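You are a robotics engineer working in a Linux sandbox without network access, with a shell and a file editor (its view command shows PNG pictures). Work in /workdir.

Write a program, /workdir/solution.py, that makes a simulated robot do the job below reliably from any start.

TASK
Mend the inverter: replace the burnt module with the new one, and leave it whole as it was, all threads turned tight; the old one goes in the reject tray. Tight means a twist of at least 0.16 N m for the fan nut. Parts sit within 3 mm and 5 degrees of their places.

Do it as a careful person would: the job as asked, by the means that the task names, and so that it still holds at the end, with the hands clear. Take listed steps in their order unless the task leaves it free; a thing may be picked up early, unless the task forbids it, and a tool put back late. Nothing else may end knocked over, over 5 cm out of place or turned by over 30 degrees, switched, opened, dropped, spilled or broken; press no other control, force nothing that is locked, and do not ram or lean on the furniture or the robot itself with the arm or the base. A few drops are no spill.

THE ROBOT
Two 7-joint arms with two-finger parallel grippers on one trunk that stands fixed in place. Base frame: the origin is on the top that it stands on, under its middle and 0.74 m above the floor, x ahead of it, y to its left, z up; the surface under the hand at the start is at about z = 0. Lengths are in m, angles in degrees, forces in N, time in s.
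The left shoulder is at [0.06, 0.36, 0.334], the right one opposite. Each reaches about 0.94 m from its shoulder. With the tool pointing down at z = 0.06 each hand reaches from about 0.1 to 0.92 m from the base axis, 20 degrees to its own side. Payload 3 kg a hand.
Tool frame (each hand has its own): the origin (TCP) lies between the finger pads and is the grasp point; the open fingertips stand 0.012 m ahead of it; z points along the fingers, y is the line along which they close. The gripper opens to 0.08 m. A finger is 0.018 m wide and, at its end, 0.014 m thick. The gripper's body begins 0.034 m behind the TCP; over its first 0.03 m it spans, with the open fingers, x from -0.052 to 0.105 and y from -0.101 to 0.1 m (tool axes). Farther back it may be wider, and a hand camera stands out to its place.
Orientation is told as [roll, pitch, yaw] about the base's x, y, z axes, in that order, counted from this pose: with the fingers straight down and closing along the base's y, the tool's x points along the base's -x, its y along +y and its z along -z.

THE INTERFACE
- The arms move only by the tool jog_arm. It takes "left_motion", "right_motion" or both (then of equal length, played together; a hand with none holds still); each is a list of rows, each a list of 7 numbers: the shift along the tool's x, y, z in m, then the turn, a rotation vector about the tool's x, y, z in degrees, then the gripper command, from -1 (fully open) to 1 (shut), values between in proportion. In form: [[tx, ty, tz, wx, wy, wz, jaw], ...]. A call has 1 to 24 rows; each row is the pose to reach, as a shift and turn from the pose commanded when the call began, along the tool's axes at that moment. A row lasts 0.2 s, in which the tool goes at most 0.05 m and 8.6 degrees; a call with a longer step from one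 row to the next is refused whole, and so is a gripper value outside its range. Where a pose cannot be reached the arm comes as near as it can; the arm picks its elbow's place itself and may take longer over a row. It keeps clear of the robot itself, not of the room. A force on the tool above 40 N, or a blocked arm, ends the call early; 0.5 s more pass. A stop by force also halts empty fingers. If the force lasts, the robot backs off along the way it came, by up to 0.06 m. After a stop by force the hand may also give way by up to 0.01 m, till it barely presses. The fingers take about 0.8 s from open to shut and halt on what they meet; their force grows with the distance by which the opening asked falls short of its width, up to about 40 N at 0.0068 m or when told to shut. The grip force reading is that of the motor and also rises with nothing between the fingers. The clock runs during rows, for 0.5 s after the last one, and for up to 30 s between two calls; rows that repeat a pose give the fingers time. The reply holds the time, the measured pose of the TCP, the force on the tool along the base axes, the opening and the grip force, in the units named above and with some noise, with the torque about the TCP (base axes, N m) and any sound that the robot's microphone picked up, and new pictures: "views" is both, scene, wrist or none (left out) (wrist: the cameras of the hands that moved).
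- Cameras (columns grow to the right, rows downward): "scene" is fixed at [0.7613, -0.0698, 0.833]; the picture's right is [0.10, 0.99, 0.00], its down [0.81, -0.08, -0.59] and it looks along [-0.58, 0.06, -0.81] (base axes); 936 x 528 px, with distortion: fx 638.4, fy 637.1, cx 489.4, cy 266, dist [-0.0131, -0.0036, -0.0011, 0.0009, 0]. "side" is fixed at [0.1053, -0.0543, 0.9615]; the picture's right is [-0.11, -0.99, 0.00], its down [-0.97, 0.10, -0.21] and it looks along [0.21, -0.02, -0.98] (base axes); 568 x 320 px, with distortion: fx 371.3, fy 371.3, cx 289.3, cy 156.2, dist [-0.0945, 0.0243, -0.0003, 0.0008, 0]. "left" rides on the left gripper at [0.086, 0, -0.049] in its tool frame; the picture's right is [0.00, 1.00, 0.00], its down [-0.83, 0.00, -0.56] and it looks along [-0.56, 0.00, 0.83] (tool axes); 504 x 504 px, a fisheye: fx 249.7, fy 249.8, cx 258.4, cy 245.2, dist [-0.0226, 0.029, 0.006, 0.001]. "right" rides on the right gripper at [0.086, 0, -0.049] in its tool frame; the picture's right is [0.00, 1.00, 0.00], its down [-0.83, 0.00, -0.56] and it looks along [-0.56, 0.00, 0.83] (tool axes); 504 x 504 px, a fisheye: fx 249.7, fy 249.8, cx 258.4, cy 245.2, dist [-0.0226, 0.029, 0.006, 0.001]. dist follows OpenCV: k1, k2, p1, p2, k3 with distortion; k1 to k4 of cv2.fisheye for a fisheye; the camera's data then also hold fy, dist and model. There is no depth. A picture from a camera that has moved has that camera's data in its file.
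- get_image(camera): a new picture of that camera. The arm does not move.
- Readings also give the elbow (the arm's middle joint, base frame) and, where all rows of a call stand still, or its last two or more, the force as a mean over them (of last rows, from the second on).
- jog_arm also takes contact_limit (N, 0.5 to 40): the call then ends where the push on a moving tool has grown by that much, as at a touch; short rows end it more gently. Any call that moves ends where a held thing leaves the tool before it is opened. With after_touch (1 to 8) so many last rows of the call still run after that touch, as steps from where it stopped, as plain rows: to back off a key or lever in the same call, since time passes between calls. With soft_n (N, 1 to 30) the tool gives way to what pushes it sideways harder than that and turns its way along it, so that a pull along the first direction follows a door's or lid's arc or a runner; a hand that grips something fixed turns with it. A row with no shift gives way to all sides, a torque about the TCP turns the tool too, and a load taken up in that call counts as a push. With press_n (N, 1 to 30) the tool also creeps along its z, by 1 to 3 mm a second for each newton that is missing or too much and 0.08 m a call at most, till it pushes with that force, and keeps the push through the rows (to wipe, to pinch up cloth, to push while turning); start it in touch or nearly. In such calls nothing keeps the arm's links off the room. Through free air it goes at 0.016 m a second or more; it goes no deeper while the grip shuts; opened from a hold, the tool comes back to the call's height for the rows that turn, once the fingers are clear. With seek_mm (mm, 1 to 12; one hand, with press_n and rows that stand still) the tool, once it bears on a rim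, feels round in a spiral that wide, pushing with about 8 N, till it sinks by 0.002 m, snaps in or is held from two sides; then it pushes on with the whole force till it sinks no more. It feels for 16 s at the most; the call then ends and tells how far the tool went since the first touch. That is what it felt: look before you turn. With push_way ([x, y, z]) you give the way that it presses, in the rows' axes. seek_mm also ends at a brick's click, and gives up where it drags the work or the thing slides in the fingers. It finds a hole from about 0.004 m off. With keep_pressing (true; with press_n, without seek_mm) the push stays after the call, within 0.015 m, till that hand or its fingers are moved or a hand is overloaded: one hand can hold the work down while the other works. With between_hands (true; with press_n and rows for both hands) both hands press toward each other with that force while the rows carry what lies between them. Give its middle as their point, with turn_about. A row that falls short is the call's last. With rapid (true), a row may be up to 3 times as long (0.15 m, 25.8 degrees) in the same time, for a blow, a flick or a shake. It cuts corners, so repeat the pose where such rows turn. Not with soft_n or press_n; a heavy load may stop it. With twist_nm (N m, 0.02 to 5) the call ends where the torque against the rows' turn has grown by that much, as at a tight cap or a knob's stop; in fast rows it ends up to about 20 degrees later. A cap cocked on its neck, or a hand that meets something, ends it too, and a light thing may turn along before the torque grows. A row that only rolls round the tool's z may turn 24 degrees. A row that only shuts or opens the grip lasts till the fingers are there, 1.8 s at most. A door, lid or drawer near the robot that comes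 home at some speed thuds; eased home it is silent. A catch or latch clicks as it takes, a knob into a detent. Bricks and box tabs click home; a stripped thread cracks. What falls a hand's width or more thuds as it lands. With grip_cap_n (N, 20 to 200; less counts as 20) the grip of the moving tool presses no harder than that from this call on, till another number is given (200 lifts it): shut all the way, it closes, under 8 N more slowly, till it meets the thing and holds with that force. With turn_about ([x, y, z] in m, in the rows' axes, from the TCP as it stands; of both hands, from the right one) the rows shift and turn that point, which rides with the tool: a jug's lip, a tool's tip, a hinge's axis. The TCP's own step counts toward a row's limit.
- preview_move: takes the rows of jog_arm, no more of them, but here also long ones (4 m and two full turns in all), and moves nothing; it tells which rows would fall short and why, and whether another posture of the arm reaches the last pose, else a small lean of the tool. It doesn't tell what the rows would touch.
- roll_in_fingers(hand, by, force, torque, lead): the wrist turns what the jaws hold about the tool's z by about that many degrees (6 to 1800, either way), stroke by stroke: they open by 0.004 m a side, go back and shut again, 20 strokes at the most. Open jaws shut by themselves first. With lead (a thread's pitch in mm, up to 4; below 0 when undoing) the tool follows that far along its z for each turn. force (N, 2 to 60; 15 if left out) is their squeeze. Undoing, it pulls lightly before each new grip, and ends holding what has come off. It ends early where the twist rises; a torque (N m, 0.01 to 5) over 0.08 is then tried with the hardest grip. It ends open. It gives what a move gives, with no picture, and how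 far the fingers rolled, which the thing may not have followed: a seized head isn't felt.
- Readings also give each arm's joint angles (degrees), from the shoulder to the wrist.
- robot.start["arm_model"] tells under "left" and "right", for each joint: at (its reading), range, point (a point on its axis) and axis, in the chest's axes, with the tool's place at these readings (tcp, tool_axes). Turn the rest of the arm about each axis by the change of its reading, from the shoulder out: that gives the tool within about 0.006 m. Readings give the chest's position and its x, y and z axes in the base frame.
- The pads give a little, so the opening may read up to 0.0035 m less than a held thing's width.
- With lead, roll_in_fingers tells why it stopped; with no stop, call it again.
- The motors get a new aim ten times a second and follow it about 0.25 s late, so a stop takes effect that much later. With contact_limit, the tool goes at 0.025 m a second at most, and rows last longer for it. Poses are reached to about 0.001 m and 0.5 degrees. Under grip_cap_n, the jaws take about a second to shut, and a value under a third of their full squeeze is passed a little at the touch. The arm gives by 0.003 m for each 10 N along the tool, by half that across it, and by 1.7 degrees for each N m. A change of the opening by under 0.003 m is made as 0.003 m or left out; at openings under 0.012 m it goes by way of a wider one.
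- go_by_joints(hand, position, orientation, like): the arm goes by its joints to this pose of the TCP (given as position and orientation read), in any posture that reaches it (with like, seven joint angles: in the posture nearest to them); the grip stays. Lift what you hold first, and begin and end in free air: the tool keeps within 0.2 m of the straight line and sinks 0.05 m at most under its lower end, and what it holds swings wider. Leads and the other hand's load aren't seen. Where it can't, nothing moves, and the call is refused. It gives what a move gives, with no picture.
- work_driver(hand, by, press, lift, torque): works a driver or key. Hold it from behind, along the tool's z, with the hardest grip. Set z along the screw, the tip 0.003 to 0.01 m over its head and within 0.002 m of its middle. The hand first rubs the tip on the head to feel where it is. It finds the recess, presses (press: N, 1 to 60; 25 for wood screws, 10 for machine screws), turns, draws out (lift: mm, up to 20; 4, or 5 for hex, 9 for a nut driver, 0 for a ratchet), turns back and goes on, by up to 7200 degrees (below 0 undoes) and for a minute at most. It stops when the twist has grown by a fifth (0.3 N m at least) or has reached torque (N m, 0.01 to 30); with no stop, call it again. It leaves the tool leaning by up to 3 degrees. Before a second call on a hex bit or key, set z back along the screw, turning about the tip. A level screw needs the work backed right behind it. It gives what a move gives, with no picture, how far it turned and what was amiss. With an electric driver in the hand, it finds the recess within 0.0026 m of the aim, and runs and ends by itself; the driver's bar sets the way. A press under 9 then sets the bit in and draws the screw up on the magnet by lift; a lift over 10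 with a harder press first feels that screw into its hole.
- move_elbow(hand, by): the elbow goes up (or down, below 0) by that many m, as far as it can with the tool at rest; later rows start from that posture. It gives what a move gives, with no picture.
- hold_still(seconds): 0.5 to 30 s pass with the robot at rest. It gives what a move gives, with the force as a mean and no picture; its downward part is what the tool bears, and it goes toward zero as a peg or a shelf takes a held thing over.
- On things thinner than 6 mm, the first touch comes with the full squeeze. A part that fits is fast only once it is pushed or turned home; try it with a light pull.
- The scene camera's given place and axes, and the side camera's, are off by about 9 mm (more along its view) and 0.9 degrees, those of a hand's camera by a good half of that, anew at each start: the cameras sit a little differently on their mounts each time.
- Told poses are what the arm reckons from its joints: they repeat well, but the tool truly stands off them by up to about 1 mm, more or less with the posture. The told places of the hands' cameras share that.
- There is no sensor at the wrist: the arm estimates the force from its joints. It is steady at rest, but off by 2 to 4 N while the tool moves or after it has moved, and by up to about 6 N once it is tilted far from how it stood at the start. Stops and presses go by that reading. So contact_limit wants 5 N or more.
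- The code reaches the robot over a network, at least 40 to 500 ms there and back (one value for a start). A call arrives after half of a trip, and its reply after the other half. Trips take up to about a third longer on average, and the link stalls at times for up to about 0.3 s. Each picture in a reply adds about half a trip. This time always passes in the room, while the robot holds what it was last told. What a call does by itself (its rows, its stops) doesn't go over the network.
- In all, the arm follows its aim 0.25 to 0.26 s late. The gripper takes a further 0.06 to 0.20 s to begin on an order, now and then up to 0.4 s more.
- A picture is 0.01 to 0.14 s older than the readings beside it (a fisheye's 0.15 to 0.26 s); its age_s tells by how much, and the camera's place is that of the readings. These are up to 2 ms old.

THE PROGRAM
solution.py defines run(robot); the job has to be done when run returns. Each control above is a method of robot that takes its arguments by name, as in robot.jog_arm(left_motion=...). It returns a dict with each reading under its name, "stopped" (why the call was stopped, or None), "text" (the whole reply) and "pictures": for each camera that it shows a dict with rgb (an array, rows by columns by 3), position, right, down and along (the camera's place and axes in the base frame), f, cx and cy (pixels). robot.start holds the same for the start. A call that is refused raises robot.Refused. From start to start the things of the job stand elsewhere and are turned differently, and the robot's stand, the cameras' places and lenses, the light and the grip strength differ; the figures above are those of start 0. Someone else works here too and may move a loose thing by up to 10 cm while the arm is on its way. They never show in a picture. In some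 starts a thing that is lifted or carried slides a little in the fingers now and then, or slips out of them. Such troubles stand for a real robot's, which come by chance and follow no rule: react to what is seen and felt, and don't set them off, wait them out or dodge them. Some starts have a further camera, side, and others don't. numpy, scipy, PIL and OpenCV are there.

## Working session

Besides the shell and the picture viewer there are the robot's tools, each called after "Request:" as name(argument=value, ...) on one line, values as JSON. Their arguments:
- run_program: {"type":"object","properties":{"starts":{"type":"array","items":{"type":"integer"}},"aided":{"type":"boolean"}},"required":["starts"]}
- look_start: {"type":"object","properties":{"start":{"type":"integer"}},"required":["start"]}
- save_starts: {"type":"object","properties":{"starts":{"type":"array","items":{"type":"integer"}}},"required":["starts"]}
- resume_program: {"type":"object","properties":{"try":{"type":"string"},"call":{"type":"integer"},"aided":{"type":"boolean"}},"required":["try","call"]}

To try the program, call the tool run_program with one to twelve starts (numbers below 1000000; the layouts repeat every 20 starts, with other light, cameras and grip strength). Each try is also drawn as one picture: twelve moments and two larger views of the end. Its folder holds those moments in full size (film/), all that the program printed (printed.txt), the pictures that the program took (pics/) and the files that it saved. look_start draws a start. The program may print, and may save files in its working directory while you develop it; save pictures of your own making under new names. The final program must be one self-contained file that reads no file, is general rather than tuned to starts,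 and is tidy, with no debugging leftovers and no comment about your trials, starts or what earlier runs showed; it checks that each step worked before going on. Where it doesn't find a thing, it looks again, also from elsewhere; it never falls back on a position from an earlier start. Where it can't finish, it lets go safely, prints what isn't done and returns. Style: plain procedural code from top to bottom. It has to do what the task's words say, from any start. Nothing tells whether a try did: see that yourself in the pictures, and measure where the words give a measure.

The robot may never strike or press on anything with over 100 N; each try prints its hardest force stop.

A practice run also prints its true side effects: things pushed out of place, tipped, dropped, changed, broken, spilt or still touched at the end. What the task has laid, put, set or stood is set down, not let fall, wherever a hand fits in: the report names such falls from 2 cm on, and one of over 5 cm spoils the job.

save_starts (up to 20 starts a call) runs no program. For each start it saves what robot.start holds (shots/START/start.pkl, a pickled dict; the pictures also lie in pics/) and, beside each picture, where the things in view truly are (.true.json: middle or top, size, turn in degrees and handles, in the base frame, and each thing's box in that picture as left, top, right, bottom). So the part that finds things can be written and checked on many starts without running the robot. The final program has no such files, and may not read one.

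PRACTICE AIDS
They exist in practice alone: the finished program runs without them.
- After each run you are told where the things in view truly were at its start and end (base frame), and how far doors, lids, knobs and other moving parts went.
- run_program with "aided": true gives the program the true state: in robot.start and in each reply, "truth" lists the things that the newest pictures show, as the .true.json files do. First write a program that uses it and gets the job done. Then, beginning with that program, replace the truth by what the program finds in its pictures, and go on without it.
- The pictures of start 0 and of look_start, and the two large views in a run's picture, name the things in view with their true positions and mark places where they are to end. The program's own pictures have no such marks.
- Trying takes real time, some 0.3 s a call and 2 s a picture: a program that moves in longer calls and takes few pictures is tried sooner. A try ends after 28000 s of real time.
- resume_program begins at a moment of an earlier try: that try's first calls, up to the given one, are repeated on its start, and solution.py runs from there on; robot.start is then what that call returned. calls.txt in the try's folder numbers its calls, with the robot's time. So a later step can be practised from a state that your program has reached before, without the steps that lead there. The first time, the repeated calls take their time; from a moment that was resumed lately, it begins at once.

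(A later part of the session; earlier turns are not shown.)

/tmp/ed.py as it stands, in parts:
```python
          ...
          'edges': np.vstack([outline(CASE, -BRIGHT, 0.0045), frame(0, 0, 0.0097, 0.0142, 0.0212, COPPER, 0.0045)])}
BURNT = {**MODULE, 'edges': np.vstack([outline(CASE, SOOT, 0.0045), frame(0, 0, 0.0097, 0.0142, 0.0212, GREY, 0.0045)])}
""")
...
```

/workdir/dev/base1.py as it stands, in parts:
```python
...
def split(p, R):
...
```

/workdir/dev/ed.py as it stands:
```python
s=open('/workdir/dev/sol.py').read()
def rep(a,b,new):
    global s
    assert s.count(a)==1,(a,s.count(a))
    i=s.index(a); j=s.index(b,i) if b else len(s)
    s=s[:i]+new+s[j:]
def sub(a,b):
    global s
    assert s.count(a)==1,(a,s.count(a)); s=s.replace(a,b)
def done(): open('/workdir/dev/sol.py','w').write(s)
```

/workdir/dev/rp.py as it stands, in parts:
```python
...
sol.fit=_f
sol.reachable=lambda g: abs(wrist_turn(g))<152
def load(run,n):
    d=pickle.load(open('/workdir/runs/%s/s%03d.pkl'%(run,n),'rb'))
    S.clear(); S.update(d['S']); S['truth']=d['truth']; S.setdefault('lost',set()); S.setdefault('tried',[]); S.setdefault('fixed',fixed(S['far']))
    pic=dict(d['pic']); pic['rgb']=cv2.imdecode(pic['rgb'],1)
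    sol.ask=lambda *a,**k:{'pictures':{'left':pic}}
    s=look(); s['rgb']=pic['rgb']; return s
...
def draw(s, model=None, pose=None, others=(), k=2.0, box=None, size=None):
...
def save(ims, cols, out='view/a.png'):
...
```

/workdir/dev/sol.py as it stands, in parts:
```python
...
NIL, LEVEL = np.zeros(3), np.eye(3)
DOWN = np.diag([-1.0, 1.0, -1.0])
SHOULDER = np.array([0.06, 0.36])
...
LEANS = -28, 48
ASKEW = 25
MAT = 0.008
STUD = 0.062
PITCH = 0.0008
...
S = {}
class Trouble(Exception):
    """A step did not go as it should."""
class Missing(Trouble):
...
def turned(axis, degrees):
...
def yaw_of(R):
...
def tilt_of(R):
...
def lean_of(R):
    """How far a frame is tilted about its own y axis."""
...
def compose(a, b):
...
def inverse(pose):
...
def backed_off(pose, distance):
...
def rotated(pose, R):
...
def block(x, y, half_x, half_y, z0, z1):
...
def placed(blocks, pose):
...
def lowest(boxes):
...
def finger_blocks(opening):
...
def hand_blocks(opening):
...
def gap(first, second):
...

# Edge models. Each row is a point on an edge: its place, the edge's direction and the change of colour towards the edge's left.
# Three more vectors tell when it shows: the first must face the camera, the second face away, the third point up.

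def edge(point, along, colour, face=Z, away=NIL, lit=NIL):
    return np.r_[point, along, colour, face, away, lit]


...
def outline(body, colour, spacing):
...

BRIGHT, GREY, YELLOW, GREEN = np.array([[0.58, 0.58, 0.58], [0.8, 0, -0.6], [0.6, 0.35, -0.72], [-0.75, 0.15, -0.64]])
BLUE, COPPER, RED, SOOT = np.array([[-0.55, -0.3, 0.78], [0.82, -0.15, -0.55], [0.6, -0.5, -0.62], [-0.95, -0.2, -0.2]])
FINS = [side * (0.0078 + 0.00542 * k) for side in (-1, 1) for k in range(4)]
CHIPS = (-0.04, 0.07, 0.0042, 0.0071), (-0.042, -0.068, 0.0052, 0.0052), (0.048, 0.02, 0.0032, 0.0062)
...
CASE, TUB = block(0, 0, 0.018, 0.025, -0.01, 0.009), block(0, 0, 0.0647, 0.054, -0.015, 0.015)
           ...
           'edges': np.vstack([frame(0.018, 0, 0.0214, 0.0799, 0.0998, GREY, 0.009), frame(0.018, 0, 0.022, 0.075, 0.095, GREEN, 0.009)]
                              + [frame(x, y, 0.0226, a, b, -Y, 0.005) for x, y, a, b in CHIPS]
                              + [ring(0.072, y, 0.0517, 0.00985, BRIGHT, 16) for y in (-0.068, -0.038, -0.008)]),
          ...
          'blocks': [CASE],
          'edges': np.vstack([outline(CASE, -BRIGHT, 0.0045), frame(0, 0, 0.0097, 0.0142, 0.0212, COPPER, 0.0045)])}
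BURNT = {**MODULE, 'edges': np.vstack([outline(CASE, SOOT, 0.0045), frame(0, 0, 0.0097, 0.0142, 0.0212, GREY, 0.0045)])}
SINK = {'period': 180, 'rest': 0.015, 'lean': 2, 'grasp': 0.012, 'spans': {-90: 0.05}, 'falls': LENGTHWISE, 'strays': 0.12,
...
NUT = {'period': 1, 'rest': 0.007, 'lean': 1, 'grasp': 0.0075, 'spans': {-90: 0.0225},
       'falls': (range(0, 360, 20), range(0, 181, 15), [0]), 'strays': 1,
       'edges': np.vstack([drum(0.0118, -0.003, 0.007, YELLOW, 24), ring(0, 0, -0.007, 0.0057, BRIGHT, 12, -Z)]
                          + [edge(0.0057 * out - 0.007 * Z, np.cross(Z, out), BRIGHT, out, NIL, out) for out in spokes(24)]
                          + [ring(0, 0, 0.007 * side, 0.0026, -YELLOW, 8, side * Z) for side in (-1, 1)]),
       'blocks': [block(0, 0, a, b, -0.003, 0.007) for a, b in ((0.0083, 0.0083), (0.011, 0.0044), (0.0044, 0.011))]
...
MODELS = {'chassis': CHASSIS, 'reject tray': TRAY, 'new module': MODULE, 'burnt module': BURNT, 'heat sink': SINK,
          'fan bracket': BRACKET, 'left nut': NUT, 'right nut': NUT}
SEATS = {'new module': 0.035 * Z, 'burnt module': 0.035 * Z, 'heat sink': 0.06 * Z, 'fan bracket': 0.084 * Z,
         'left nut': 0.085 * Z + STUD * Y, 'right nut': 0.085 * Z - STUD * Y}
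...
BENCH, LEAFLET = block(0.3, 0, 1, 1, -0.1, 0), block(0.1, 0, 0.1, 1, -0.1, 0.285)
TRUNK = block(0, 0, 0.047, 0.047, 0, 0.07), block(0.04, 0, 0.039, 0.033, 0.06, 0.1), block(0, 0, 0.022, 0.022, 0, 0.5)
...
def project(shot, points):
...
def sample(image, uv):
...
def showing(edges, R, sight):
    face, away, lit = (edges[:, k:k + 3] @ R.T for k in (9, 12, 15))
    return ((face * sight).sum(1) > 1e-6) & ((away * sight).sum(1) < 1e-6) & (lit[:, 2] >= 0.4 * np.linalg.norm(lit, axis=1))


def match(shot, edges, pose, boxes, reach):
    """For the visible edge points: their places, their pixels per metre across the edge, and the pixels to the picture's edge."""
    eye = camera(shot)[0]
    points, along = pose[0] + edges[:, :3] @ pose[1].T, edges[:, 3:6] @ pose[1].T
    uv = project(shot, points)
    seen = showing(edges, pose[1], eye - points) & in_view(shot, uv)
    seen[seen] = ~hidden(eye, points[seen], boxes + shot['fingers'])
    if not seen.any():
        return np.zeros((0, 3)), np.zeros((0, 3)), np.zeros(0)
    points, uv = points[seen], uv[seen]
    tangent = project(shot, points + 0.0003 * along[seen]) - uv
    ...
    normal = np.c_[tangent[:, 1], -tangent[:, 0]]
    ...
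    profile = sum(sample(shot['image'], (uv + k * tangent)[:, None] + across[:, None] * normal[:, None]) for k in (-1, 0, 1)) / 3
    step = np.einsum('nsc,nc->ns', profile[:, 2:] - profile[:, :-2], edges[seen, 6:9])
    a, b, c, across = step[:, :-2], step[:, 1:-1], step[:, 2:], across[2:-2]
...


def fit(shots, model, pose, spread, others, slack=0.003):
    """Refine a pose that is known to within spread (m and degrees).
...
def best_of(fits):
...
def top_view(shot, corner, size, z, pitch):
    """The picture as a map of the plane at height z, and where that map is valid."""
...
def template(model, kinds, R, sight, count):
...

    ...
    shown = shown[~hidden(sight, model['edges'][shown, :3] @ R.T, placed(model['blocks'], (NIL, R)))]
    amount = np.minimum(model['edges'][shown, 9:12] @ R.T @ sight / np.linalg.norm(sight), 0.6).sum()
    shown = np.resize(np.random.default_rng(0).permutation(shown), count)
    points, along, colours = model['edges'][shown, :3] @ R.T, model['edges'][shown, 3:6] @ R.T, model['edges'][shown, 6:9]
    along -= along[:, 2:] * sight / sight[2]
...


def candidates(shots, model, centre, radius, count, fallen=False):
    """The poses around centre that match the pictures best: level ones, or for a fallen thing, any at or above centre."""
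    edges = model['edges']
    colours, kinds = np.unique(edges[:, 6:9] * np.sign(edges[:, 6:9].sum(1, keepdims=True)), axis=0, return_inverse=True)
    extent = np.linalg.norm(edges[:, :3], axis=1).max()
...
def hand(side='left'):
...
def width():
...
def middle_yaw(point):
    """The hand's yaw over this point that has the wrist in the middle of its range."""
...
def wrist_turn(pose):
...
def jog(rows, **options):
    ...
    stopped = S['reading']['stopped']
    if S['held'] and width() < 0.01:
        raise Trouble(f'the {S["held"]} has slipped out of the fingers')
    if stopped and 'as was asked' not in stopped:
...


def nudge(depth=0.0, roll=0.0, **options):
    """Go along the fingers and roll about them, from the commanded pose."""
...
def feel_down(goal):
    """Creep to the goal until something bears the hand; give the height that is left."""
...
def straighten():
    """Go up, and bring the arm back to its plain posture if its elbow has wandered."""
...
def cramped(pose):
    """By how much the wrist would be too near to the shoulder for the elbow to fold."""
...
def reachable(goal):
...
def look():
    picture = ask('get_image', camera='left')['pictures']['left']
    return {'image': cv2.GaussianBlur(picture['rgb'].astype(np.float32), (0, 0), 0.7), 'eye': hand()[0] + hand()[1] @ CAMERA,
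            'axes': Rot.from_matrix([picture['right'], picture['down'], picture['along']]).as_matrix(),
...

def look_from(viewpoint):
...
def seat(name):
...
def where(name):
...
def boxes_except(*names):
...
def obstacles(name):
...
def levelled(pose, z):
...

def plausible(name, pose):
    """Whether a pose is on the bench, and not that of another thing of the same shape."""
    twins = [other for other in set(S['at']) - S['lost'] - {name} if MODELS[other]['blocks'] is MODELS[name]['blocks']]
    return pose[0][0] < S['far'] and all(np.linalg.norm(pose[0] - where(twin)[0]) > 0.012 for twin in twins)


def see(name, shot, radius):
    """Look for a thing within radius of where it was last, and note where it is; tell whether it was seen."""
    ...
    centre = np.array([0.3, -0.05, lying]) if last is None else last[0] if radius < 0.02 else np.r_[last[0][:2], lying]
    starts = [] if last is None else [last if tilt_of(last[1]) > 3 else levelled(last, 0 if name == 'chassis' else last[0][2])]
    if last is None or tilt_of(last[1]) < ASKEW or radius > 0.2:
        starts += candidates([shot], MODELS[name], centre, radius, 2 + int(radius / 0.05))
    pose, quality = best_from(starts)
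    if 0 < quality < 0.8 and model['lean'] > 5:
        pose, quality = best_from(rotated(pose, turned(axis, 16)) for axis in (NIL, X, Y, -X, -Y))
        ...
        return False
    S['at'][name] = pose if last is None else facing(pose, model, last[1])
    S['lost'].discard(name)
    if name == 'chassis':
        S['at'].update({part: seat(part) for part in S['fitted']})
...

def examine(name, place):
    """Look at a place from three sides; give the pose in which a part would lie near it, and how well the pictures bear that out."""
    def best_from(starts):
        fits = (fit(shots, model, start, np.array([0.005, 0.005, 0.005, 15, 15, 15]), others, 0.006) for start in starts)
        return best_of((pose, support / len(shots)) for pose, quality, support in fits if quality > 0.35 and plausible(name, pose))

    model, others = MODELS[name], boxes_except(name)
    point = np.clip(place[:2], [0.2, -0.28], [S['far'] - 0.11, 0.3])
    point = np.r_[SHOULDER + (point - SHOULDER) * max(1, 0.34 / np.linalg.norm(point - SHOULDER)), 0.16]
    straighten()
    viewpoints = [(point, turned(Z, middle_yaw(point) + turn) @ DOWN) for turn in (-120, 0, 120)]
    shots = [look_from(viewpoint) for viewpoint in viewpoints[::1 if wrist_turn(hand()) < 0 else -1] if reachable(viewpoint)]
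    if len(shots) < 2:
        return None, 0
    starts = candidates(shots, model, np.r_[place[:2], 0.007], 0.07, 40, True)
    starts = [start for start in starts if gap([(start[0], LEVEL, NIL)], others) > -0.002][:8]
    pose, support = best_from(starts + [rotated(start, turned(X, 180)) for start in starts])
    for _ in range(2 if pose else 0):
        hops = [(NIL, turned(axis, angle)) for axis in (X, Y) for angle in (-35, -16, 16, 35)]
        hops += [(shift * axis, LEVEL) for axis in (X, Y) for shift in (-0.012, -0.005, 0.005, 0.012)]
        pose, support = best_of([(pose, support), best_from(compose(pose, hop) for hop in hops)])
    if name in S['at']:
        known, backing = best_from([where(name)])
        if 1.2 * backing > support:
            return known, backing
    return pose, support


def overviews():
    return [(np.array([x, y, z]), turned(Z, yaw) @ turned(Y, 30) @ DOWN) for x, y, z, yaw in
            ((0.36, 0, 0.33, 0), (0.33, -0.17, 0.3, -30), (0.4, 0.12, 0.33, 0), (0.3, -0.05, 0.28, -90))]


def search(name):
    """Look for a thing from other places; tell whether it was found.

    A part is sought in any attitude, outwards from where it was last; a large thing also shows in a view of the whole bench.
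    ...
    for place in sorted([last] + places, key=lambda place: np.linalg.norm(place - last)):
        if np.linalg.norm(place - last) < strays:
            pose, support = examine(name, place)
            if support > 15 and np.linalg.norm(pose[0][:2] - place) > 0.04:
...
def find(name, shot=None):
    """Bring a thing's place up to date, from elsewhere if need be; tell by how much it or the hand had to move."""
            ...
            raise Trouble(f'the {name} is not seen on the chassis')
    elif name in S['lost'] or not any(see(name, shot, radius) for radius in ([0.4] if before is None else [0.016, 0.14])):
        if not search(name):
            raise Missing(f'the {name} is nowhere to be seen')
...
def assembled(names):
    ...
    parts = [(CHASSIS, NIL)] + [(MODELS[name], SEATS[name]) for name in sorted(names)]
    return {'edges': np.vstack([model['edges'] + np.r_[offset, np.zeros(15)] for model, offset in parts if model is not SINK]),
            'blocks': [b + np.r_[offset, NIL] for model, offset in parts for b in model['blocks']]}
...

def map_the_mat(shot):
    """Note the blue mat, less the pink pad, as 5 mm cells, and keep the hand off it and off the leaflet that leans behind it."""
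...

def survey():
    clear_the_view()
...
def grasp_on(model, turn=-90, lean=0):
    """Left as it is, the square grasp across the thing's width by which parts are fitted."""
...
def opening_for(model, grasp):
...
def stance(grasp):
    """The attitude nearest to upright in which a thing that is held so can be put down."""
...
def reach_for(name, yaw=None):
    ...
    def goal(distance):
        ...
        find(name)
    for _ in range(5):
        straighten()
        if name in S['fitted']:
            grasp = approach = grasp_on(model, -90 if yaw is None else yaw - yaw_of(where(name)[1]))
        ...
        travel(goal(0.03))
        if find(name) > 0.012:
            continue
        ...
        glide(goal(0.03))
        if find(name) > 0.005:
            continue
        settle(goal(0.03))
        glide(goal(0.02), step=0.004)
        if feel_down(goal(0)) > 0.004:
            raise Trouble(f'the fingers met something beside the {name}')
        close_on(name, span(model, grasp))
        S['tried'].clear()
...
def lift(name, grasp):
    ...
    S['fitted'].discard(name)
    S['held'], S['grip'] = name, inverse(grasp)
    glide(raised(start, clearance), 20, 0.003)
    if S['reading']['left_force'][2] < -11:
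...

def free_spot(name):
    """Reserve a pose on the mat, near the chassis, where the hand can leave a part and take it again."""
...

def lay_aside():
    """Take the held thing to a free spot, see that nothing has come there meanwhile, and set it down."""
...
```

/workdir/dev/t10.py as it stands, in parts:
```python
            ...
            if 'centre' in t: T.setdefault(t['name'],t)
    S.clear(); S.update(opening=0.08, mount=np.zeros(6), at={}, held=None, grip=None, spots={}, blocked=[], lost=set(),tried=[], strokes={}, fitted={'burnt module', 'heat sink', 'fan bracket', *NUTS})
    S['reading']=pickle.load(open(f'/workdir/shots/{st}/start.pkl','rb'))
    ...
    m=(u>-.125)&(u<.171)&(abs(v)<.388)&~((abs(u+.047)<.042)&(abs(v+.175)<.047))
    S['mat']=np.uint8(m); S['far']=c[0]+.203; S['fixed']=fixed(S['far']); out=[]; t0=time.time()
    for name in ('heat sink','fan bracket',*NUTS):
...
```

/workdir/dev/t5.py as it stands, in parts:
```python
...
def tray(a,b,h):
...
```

```bash
cd /workdir/dev; cat > e1.py <<'EOF'
from ed import *
# four channels
sub('''# Edge models. Each row is a point on an edge: its place, the edge's direction and the change of colour towards the edge's left.
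# Three more vectors tell when it shows: the first must face the camera, the second face away, the third point up.
''','''# Edge models. Each row is a point on an edge: its place, the edge's direction, and three vectors that tell when it shows
# (the first must face the camera, the second face away, the third point up). Last comes the change of colour towards the
# edge's left, in red, green, blue and the brightest of these.
''')
sub("np.r_[point, along, colour, face, away, lit]", "np.r_[point, along, face, away, lit, colour]")
sub('''BRIGHT, GREY, YELLOW, GREEN = np.array([[0.58, 0.58, 0.58], [0.8, 0, -0.6], [0.6, 0.35, -0.72], [-0.75, 0.15, -0.64]])
BLUE, COPPER, RED, SOOT = np.array([[-0.55, -0.3, 0.78], [0.82, -0.15, -0.55], [0.6, -0.5, -0.62], [-0.95, -0.2, -0.2]])
''','''BRIGHT, BLACK, GREY, CHIP = np.array([[0.58, 0.58, 0.58, 0], [0, 0, 0, -1], [0.8, 0, -0.6, 0], [0, -1, 0, 0]])
YELLOW, GREEN, BLUE = np.array([[0.6, 0.35, -0.72, 0], [-0.75, 0.15, -0.64, 0], [-0.55, -0.3, 0.78, 0]])
COPPER, RED = np.array([[0.82, -0.15, -0.55, 0], [0.6, -0.5, -0.62, 0]])
''')
sub("a, b, -Y, 0.005)", "a, b, CHIP, 0.005)")
sub("outline(CASE, -BRIGHT, 0.0045)", "outline(CASE, BLACK, 0.0045)")
sub("outline(CASE, SOOT, 0.0045)", "outline(CASE, BLACK, 0.0045)")
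sub("for k in (9, 12, 15))", "for k in (6, 9, 12))")
sub("edges[seen, 6:9])", "edges[seen, 15:])")
sub("model['edges'][shown, 9:12]", "model['edges'][shown, 6:9]")
sub("model['edges'][shown, 3:6] @ R.T, model['edges'][shown, 6:9]", "model['edges'][shown, 3:6] @ R.T, model['edges'][shown, 15:]")
sub("edges[:, 6:9] * np.sign(edges[:, 6:9].sum(1, keepdims=True))", "edges[:, 15:] * np.sign(edges[:, 15:].sum(1, keepdims=True))")
sub("np.r_[offset, np.zeros(15)]", "np.r_[offset, np.zeros(16)]")
sub("""    return {'image': cv2.GaussianBlur(picture['rgb'].astype(np.float32), (0, 0), 0.7), 'eye'""", """    image = np.dstack([picture['rgb'], picture['rgb'].max(2)]).astype(np.float32)
    return {'image': cv2.GaussianBlur(image, (0, 0), 0.7), 'eye'""")
# plausibility
rep("def plausible(", "def see(", '''def plausible(name, pose):
    """Whether a pose is on the bench, and for a part, does not cut into another part or the tray."""
    others = boxes_except(name, 'chassis') if name in SEATS else []
    return pose[0][0] < S['far'] and not (others and gap(placed(MODELS[name]['blocks'], pose), others) < -0.007)


''')
# chassis shortcut
sub('''    starts = [] if last is None else [last if tilt_of(last[1]) > 3 else levelled(last, 0 if name == 'chassis' else last[0][2])]
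    if last is None or tilt_of(last[1]) < ASKEW or radius > 0.2:
        starts += candidates([shot], MODELS[name], centre, radius, 2 + int(radius / 0.05))
    pose, quality = best_from(starts)
''','''    starts = [] if last is None else [last if tilt_of(last[1]) > 3 else levelled(last, 0 if name == 'chassis' else last[0][2])]
    pose, quality = best_from(starts)
    if (radius > 0.2 or tilt_of(last[1]) < ASKEW) and not (name == 'chassis' and quality > 0.83):
        pose, quality = best_of([(pose, quality), best_from(candidates([shot], MODELS[name], centre, radius, 2 + int(radius / 0.05)))])
''')
rep("def examine(", "def overviews", '''def examine(name, place):
    """Look at a place from three sides; give the pose in which a part would lie near it, and how well the pictures bear that out."""
    def best_from(starts, least=0.35):
        fits = (fit(shots, model, start, np.array([0.005, 0.005, 0.005, 15, 15, 15]), others, 0.006) for start in starts)
        return best_of((pose, support / len(shots)) for pose, quality, support in fits if quality > least and plausible(name, pose))

    model, others = MODELS[name], boxes_except(name)
    point = np.clip(place[:2], [0.2, -0.28], [S['far'] - 0.11, 0.3])
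    point = np.r_[SHOULDER + (point - SHOULDER) * max(1, 0.34 / np.linalg.norm(point - SHOULDER)), 0.16]
    straighten()
    viewpoints = [(point, turned(Z, middle_yaw(point) + turn) @ DOWN) for turn in (-120, 0, 120)]
    shots = [look_from(viewpoint) for viewpoint in viewpoints[::1 if wrist_turn(hand()) < 0 else -1] if reachable(viewpoint)]
    if len(shots) < 2:
        return None, 0
    likely = [S['at'].get(name, seat(name)), seat(name)]
    likely += [levelled(likely[0], z) for z in np.arange(0.014, 0.1, 0.008)]
    likely += candidates(shots, model, np.r_[place[:2], MAT + model['rest']], 0.07, 3)
    pose, support = best_from(likely, 0.78)
    if pose is None:
        S['patience'] -= 1
        starts = candidates(shots, model, np.r_[place[:2], 0.007], 0.07, 40, True)
        starts = [start for start in starts if gap([(start[0], LEVEL, NIL)], others) > -0.002][:12]
        pose, support = best_from(likely + starts + [rotated(start, turned(X, 180)) for start in starts])
    hops = [(NIL, turned(axis, angle)) for axis in (X, Y) for angle in (-35, -16, 16, 35)]
    hops += [(shift * axis, LEVEL) for axis in (X, Y) for shift in (-0.012, -0.005, 0.005, 0.012)]
    for _ in range(2 if pose else 0):
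        pose, support = best_of([(pose, support), best_from(compose(pose, hop) for hop in hops)])
    if likely[0][1][2, 2] < 0.9:
        # A black part's faces are hard to tell apart, so the way it is known to have been put down counts for more.
        known, backing = best_from(likely[:1])
        if 1.2 * backing > support:
            return known, backing
    return pose, support


''')
sub('''        if np.linalg.norm(place - last) < strays:
''','''        if np.linalg.norm(place - last) < strays and S['patience'] > 0:
''')
sub('''                S['at'][name] = pose
                S['lost'].discard(name)
                return True''','''                S['at'][name], S['examined'] = pose, name
                S['lost'].discard(name)
                return True''')
sub('''    elif name in S['lost'] or not any(see(name, shot, radius) for radius in ([0.4] if before is None else [0.016, 0.14])):
''','''    elif name in S['lost'] or name != S['examined'] and not any(see(name, shot, r) for r in ([0.016, 0.14] if before else [0.4])):
''')
sub('''    S['held'], S['grip'] = name, inverse(grasp)
''','''    S['held'], S['grip'], S['examined'] = name, inverse(grasp), None
''')
sub("spots={}, blocked=[],", "examined=None, patience=36, spots={}, blocked=[],")
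# floor
rep("def map_the_mat(", "def survey(", '''def map_the_floor(shot):
    """Note the heights of bench, blue mat and pink pad in 5 mm cells, and what the hand is to keep off, the leaflet included."""
    view, valid = top_view(shot, (0, -0.5), 200, MAT, 0.005)
    red, green, blue, _ = cv2.split(view + 1)
    bluish, reddish = (valid & (ratio > 1.25 * np.median(ratio[valid])) for ratio in (blue / red, red / green))
    _, labels, stats, _ = cv2.connectedComponentsWithStats(np.uint8(bluish))
    if len(stats) < 2 or stats[1:, cv2.CC_STAT_AREA].max() < 2000:
        raise Trouble('the mat is not seen')
    mat = np.uint8(labels == 1 + stats[1:, cv2.CC_STAT_AREA].argmax())
    near, far = 0.005 * np.flatnonzero(mat.sum(1) > 20)[[0, -1]]
    S['far'] = far + 0.035
    S['fixed'] = (placed([BENCH, *TRUNK, block((near + far) / 2, 0, (far - near) / 2, 1, -0.1, MAT)], (NIL, LEVEL))
                  + placed([LEAFLET], (S['far'] * X, turned(Y, 20))))
    S['floor'] = cv2.fillConvexPoly(mat, cv2.convexHull(cv2.findNonZero(mat)), 1) * (MAT + PAD * reddish)


''')
sub("map_the_mat(shot)", "map_the_floor(shot)")
sub("MAT = 0.008\n", "MAT, PAD = 0.008, 0.004\n")
rep("def free_spot(", "def lay_aside", '''def floor_under(points):
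    cells = np.clip(np.round((points[..., :2] + [0, 0.5]) / 0.005).astype(int), 0, 199)
    return S['floor'][cells[..., 0], cells[..., 1]]


def footprint(boxes):
    return np.array([centre + R @ ((half + 0.005) * [i, j, 0]) for centre, R, half in boxes for i, j in product((-1, 0, 1), repeat=2)])


def free_spot(name):
    """Reserve a pose on even ground, if it can be on the mat and near the chassis, where the hand can leave a part and take it again."""
    model = MODELS[name]
    grasp = inverse(S['grip']) if name == S['held'] else grasp_on(model)
    attitude, swing = stance(grasp), np.sign(lean_of(grasp[1] @ DOWN)) * (LEANS[0] - LEANS[1])
    again = compose((NIL, attitude.T), grasp_on(model)) if tilt_of(attitude) < 45 else compose((NIL, turned(grasp[1] @ Y, swing)), grasp)
    hands = [box for way_held in (grasp, again) for box in placed(hand_blocks(opening_for(model, way_held)), way_held)]
    corners = footprint(placed(model['blocks'], (NIL, LEVEL)))
    tips = footprint(placed(finger_blocks(opening_for(model, grasp))[::3], grasp) if model is NUT else placed(model['blocks'], (NIL, LEVEL)))
    reserved = [box for other, spot in S['spots'].items() if other != name for box in placed(MODELS[other]['blocks'], spot)]
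    solid, loose = boxes_except(name), boxes_except(name, 'chassis', *S['fitted']) + reserved + S['blocked']
    upright = [box for box in obstacles(name) + reserved if box[0][2] > 0]
    rows, columns = np.nonzero(S['floor'][::2, ::2])
    points = [np.array([0.01 * i, 0.01 * j - 0.5]) for i in range(8, rows.max()) for j in range(columns.min(), columns.max())]
    spots = [(point, yaw, room) for point in points if 0.32 < np.linalg.norm(point - SHOULDER) < 0.76
             for yaw in range(-135, 181, 45) for room in (1, 0.4)]
    spots.sort(key=lambda spot: np.linalg.norm(spot[0] - where('chassis')[0][:2]) + 0.0005 * abs(spot[1])
               + 0.3 * (floor_under(spot[0]) != MAT) - spot[2])
    if name in S['spots']:
        spots.insert(0, (S['spots'][name][0][:2], yaw_of(S['spots'][name][1]), 0.7))
    height = -lowest(placed(model['blocks'], (NIL, attitude)))
    for point, yaw, room in spots:
        floor = floor_under(point)
        pose = np.r_[point, floor + height], turned(Z, yaw) @ attitude
        if np.any(floor_under(pose[0] + corners @ pose[1].T) != floor) or np.any(floor_under(pose[0] + tips @ pose[1].T) > floor):
            continue
        body = placed(model['blocks'], pose)
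        if (not any(cramped(compose(pose, way_held)) for way_held in (grasp, again))
                and gap(body, loose) > 0.03 * room and gap(body, solid) > 0.018 * room
                and gap([(*compose(pose, box[:2]), box[2]) for box in hands], upright) > 0.008 * room and reachable(compose(pose, grasp))):
            S['spots'][name] = pose
            return pose
    raise Trouble(f'there is no free spot for the {name}')


''')
# reach_for
sub('''    for _ in range(5):
        straighten()
''','''    for tries in range(5):
        straighten()
''')
sub("if find(name) > 0.012:", "if find(name) > 0.012 + 0.003 * tries:")
sub('''        if find(name) > 0.005:
            continue''','''        if find(name) > 0.005 + 0.003 * tries:
            continue''')
sub('''        if feel_down(goal(0)) > 0.004:
            raise Trouble(f'the fingers met something beside the {name}')
''','''        left = feel_down(goal(0))
        if left > 0.004:
            raise Trouble(f'the fingers met something beside the {name}')
        if left > 0.0012:
            nudge(-0.0015)
''')
sub("    if S['held'] and width() < 0.01:\n", "    if S['held'] and (width() < 0.01 or 'left the tool' in (stopped or '')):\n") if 0 else None
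done()
EOF
python3 e1.py
python3 - <<'EOF'
s=open('rp.py').read()
s=s.replace("S.setdefault('tried',[]);","S.setdefault('tried',[]); S.setdefault('examined',None); S['patience']=99;")
s=s.replace("sol.reachable=lambda g: abs(wrist_turn(g))<152","sol.reachable=lambda g: abs(wrist_turn(g))<152 and np.linalg.norm(backed_off(g,.21)[0]-[.06,.36,.334])<.7")
s=s.replace("    pic=dict(d['pic']);","    if 'floor' not in S and 'mat' in S: S['floor']=floor_of(S['at']['chassis'][0])\n    pic=dict(d['pic']);")
s+='''
def floor_of(c):
    x,y=np.meshgrid(.005*np.arange(200),.005*np.arange(200)-.5,indexing='ij'); u,v=x-c[0],y-c[1]
    return ((u>-.127)&(u<.173)&(abs(v)<.39))*(MAT+PAD*((abs(u+.047)<.04)&(abs(v+.175)<.045)))
'''
open('rp.py','w').write(s)
s=open('t10.py').read()
s=s.replace("S['mat']=np.uint8(m);","S['floor']=floor_of(c);")
open('t10.py','w').write(s)
s=open('t20.py').read()
s=s.replace("90)]\n","90),\n('027_start27',37,'new module',(.3905,.0573),(.361,.039,.047),90),('027_start26',26,'burnt module',(.2529,.044),(.254,.044,.036),0)]\n")
open('t20.py','w').write(s)
EOF
timeout 280 python3 t23.py 8730; timeout 280 python3 t18.py "new module,burnt module" 025_start0 025_start12 025_start2 025_start9 026_start1 026_start13
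```

```text
027_start26 burnt module 0 [-0. -0. -0.] [180.  -3. 178.] 29 40s lean -28 roll 3 wrist 104 rel 150 tcp z 48.2 stance 102 room -1.4
027_start27 new module 90 [-1. -1. -0.] [ 63. -90.  36.] 23 49s lean -28 roll -0 wrist 28 rel 62 tcp z 59.2 stance 14 room 3.2
026_start13 burnt module 180 [-0.  0. -0.] [ 123.   -2. -177.] 45 31s none
026_start2 heat sink 0 [-0.  0.  0.] [45.  0. -0.] 286 4s lean 0 roll 0 wrist 27 rel -0 tcp z 35.2 stance 0 room 11.4
  bad 025_start12 12 new module False e 2.4 tilt 14.4/15 q 1.00Traceback (most recent call last):
  File "/workdir/dev/t18.py", line 7, in <module>
    L=open('/workdir/runs/%s/log.txt'%run).read().split('\n')
      ~~~~^^^^^^^^^^^^^^^^^^^^^^^^^^^^^^^^
FileNotFoundError: [Errno 2] No such file or directory: '/workdir/runs/025_start2/log.txt'
```

```bash
cd /workdir/dev; ls -d ../runs/025_* | tr '\n' ' '; cat > t21.py <<'EOF'
from rp import *
ims=[]
sp=np.array([.005,.005,.005,15,15,15])
for run,n,name,sts in (('027_start26',26,'burnt module',[(np.array([.2535,.044,.036]),LEVEL)]),
   ('027_start27',37,'new module',[(np.array([.360,.038,.047]),Rot.from_euler('ZXY',[63,-90,36+k],degrees=True).as_matrix()) for k in (0,180)])):
    shots=[load(run,n+k) for k in range(3)]; m=MODELS[name]; o=boxes_except(name)
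    fs=[fit(shots,m,s,sp,o,.005) for s in sts]
    for f in fs: print(name,(f[0][0]*1e3).round(),Rot.from_matrix(f[0][1]).as_euler('ZXY',degrees=True).round(),round(f[1],2),f[2]//3)
    f=max(fs,key=lambda f:f[2])
    for s in shots:
        s['rgb']=np.uint8(255*(s['rgb']/255)**.6); ims.append(draw(s,m,f[0],o,k=4,size=140))
save(ims,3)
EOF
python3 t21.py
```

```text
../runs/025_start0 ../runs/025_start1 ../runs/025_start10 ../runs/025_start11 ../runs/025_start12 ../runs/025_start14 ../runs/025_start16 ../runs/025_start17 ../runs/025_start3 ../runs/025_start4 ../runs/025_start6 ../runs/025_start9 burnt module [253.  44.  37.] [ 0. -0. -0.] 0.46 21
new module [360.  38.  47.] [ 86. -90.  60.] 0.47 20
new module [361.  37.  47.] [126. -90. -80.] 0.43 15
```

View /workdir/view/a.png

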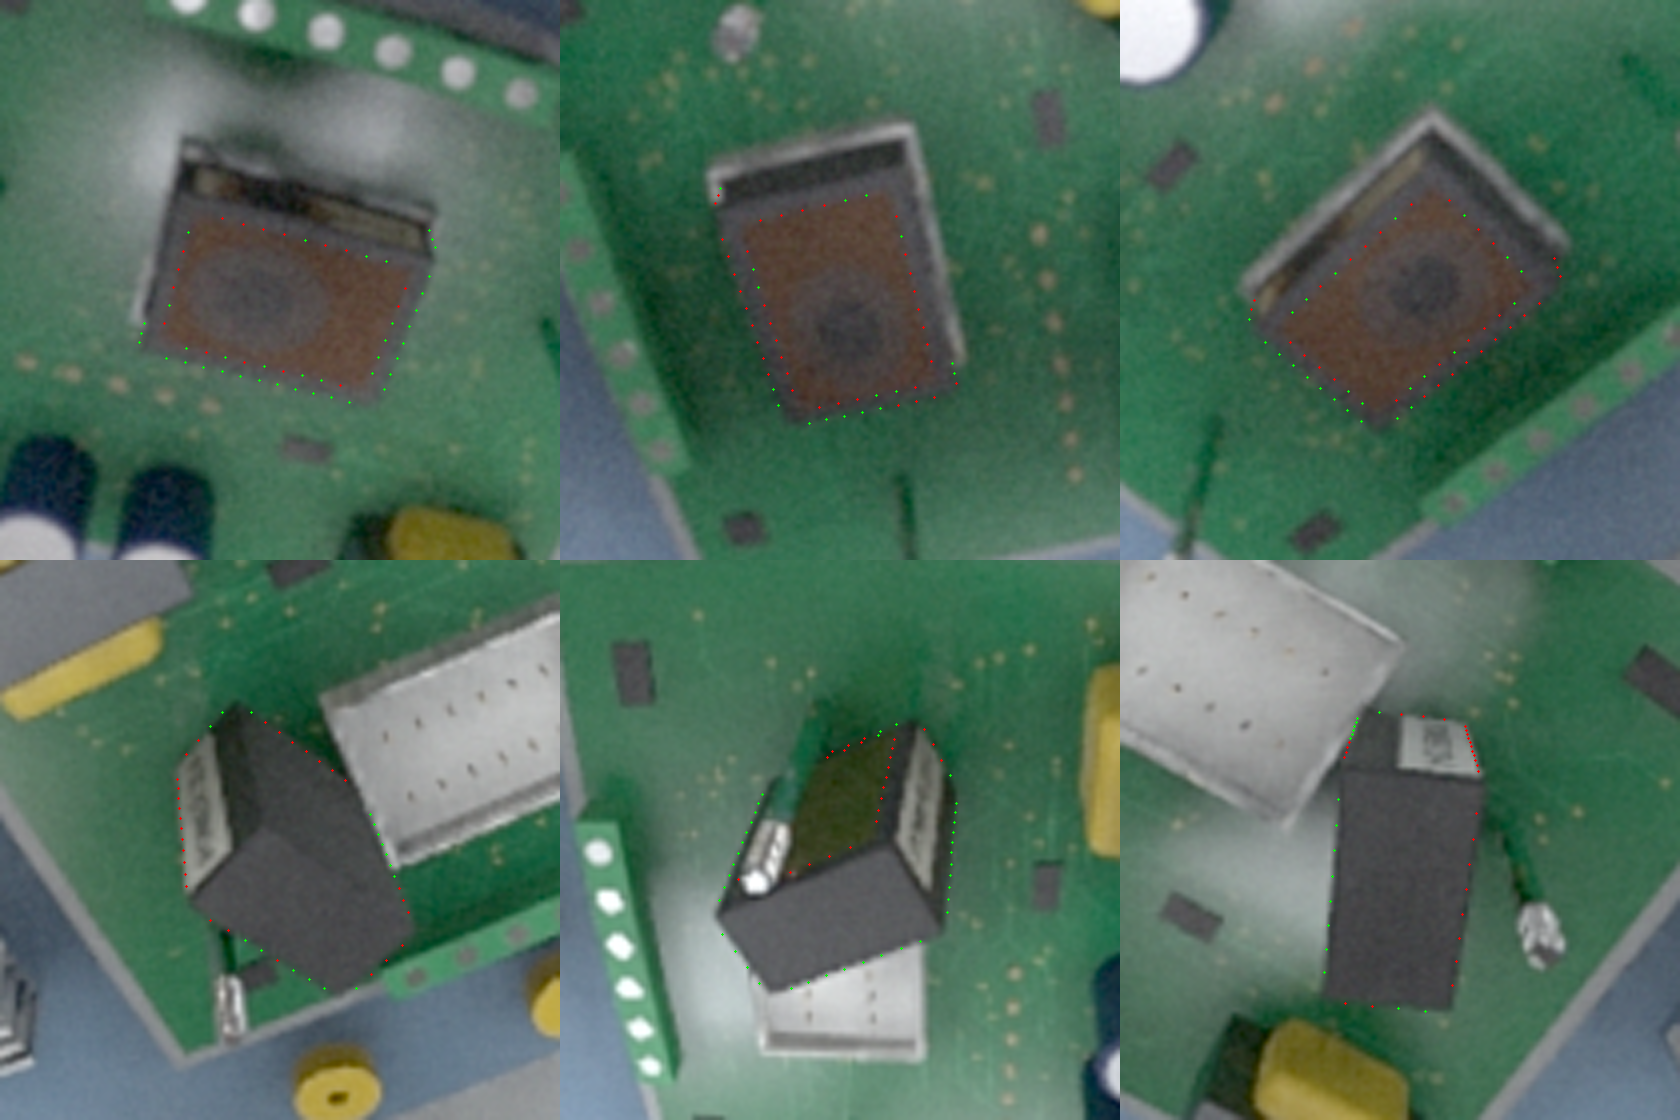

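```bash
cd /workdir/dev; cat > e1.py <<'EOF'
from ed import *
sub("""    image = np.dstack([picture['rgb'], picture['rgb'].max(2)]).astype(np.float32)
    return {'image': cv2.GaussianBlur(image, (0, 0), 0.7), 'eye'""", """    rgb = cv2.GaussianBlur(picture['rgb'].astype(np.float32), (0, 0), 0.7)
    return {'image': np.dstack([rgb, rgb.max(2) + 1.5 * np.ptp(rgb, axis=2)]), 'eye'""")
sub("and the brightest of these.", "and a fourth channel that is high for anything bright or vivid.")
sub("[0, 0, 0, -1]", "[0, 0, 0, -0.7]")
sub("COPPER, RED = np.array([[0.82, -0.15, -0.55, 0], [0.6, -0.5, -0.62, 0]])", "COPPER, RUST, RED = np.array([[0.82, -0.15, -0.55, 0], [0.7, -0.2, -0.4, 0.35], [0.6, -0.5, -0.62, 0]])")
sub("0.0212, GREY, 0.0045)", "0.0212, RUST, 0.0045)")
done()
EOF
python3 e1.py; python3 t21.py;  timeout 280 python3 t18.py "new module,burnt module" 025_start0 025_start12 025_start4 025_start9 025_start6 025_start17 026_start1 026_start13 026_start7 026_start8
```

```text
burnt module [253.  44.  37.] [ 0. -0.  0.] 0.98 106
new module [360.  38.  47.] [-18. -90. -44.] 0.56 34
new module [361.  37.  47.] [-26. -90. 127.] 0.52 29
  bad 025_start12 12 new module False e 2.4 tilt 13.9/15 q 1.00
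  bad 025_start9 8 new module False e 2.4 tilt 9.3/8 q 1.00
  bad 025_start9 35 burnt module False e 3.1 tilt 1.3/0 q 0.99
  new module             n70 err 1.06/2.4 tilt 0.74/2.7 q old 0.95/0.73 new 0.97/0.84
  burnt module hand      n10 err 1.36/1.8 tilt 0.51/1.0 q old 0.75/0.53 new 0.92/0.74
  burnt module           n16 err 1.10/3.1 tilt 0.60/1.5 q old 0.87/0.67 new 0.95/0.77
  new module hand        n26 err 0.99/1.6 tilt 0.52/1.4 q old 0.90/0.79 new 0.92/0.83
```

View /workdir/view/a.png

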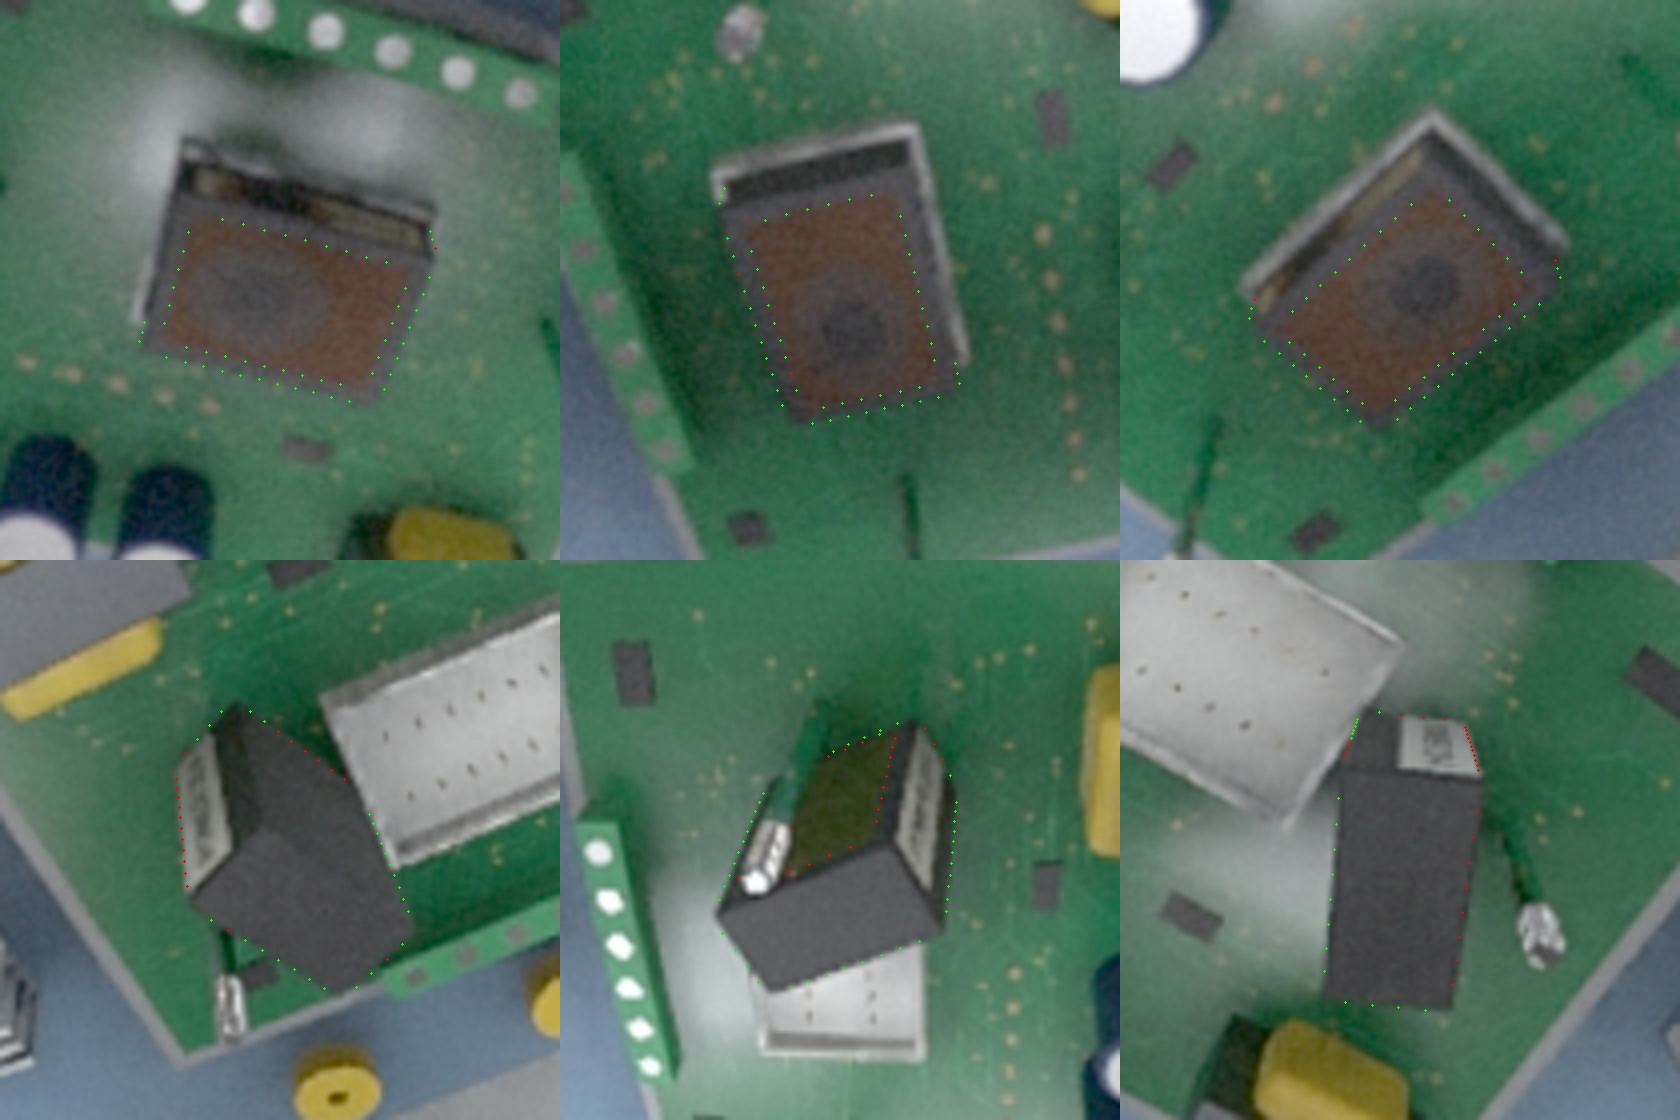

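```bash
cd /workdir/dev; cat > t24.py <<'EOF'
from rp import *
import re
ims=[]
for run in ('025_start0','025_start9','025_start6','026_start7','027_start25','027_start31'):
    L=open(f'../runs/{run}/log.txt').read()
    ns=[int(m[1]) for m in re.finditer(r'shot (\d+)\n  see new module 0.016 True',L)]
    best=None
    for n in ns:
        s=load(run,n); see('new module',s,.016); p=where('new module')
        for side in(-1,1):
            v=s['eye']-p[0]; sc=side*(p[1][:,0]@v)/np.linalg.norm(v)**2
            if best is None or sc>best[0]: best=(sc,s,p,side,S['mount'])
    sc,s,p,side,S['mount']=best
    y,z=np.meshgrid(np.arange(-.03,.03,.0001),np.arange(.014,-.014,-.0001))
    P=p[0]+np.stack([np.full_like(y,side*.018),y,z],-1)@p[1].T
    im=sample(s['rgb'],project(s,P)).copy()
    for k in range(-30,31,5): im[:12 if k%10 else 25,min(599,300+k*10)]=(255,0,0)
    for k in range(-10,11,5): im[140-k*10,:25]=(255,0,0); im[140-k*10,-25:]=(255,0,0)
    g=im[:,200:400].mean((1,2)); h=im[80:140,30:-30].mean((0,2)); print(run,round(sc,1),'z',14-.1*np.argmax(np.gradient(cv2.GaussianBlur(g[:,None],(0,0),4)[:,0])[30:120])-3,14-.1*np.argmin(np.gradient(cv2.GaussianBlur(g[:,None],(0,0),4)[:,0])[120:220])-12)
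    ims.append(im)
save(ims,3)
EOF
python3 t24.py
```

```text
025_start0 2.9 z 7.5 -3.9000000000000004
025_start9 3.6 z 8.2 -3.9000000000000004
025_start6 2.9 z 8.5 -3.9000000000000004
026_start7 0.1 z 2.0999999999999996 2.0
027_start25 0.1 z 3.3999999999999995 -0.5
027_start31 0.0 z 2.0999999999999996 2.0
```

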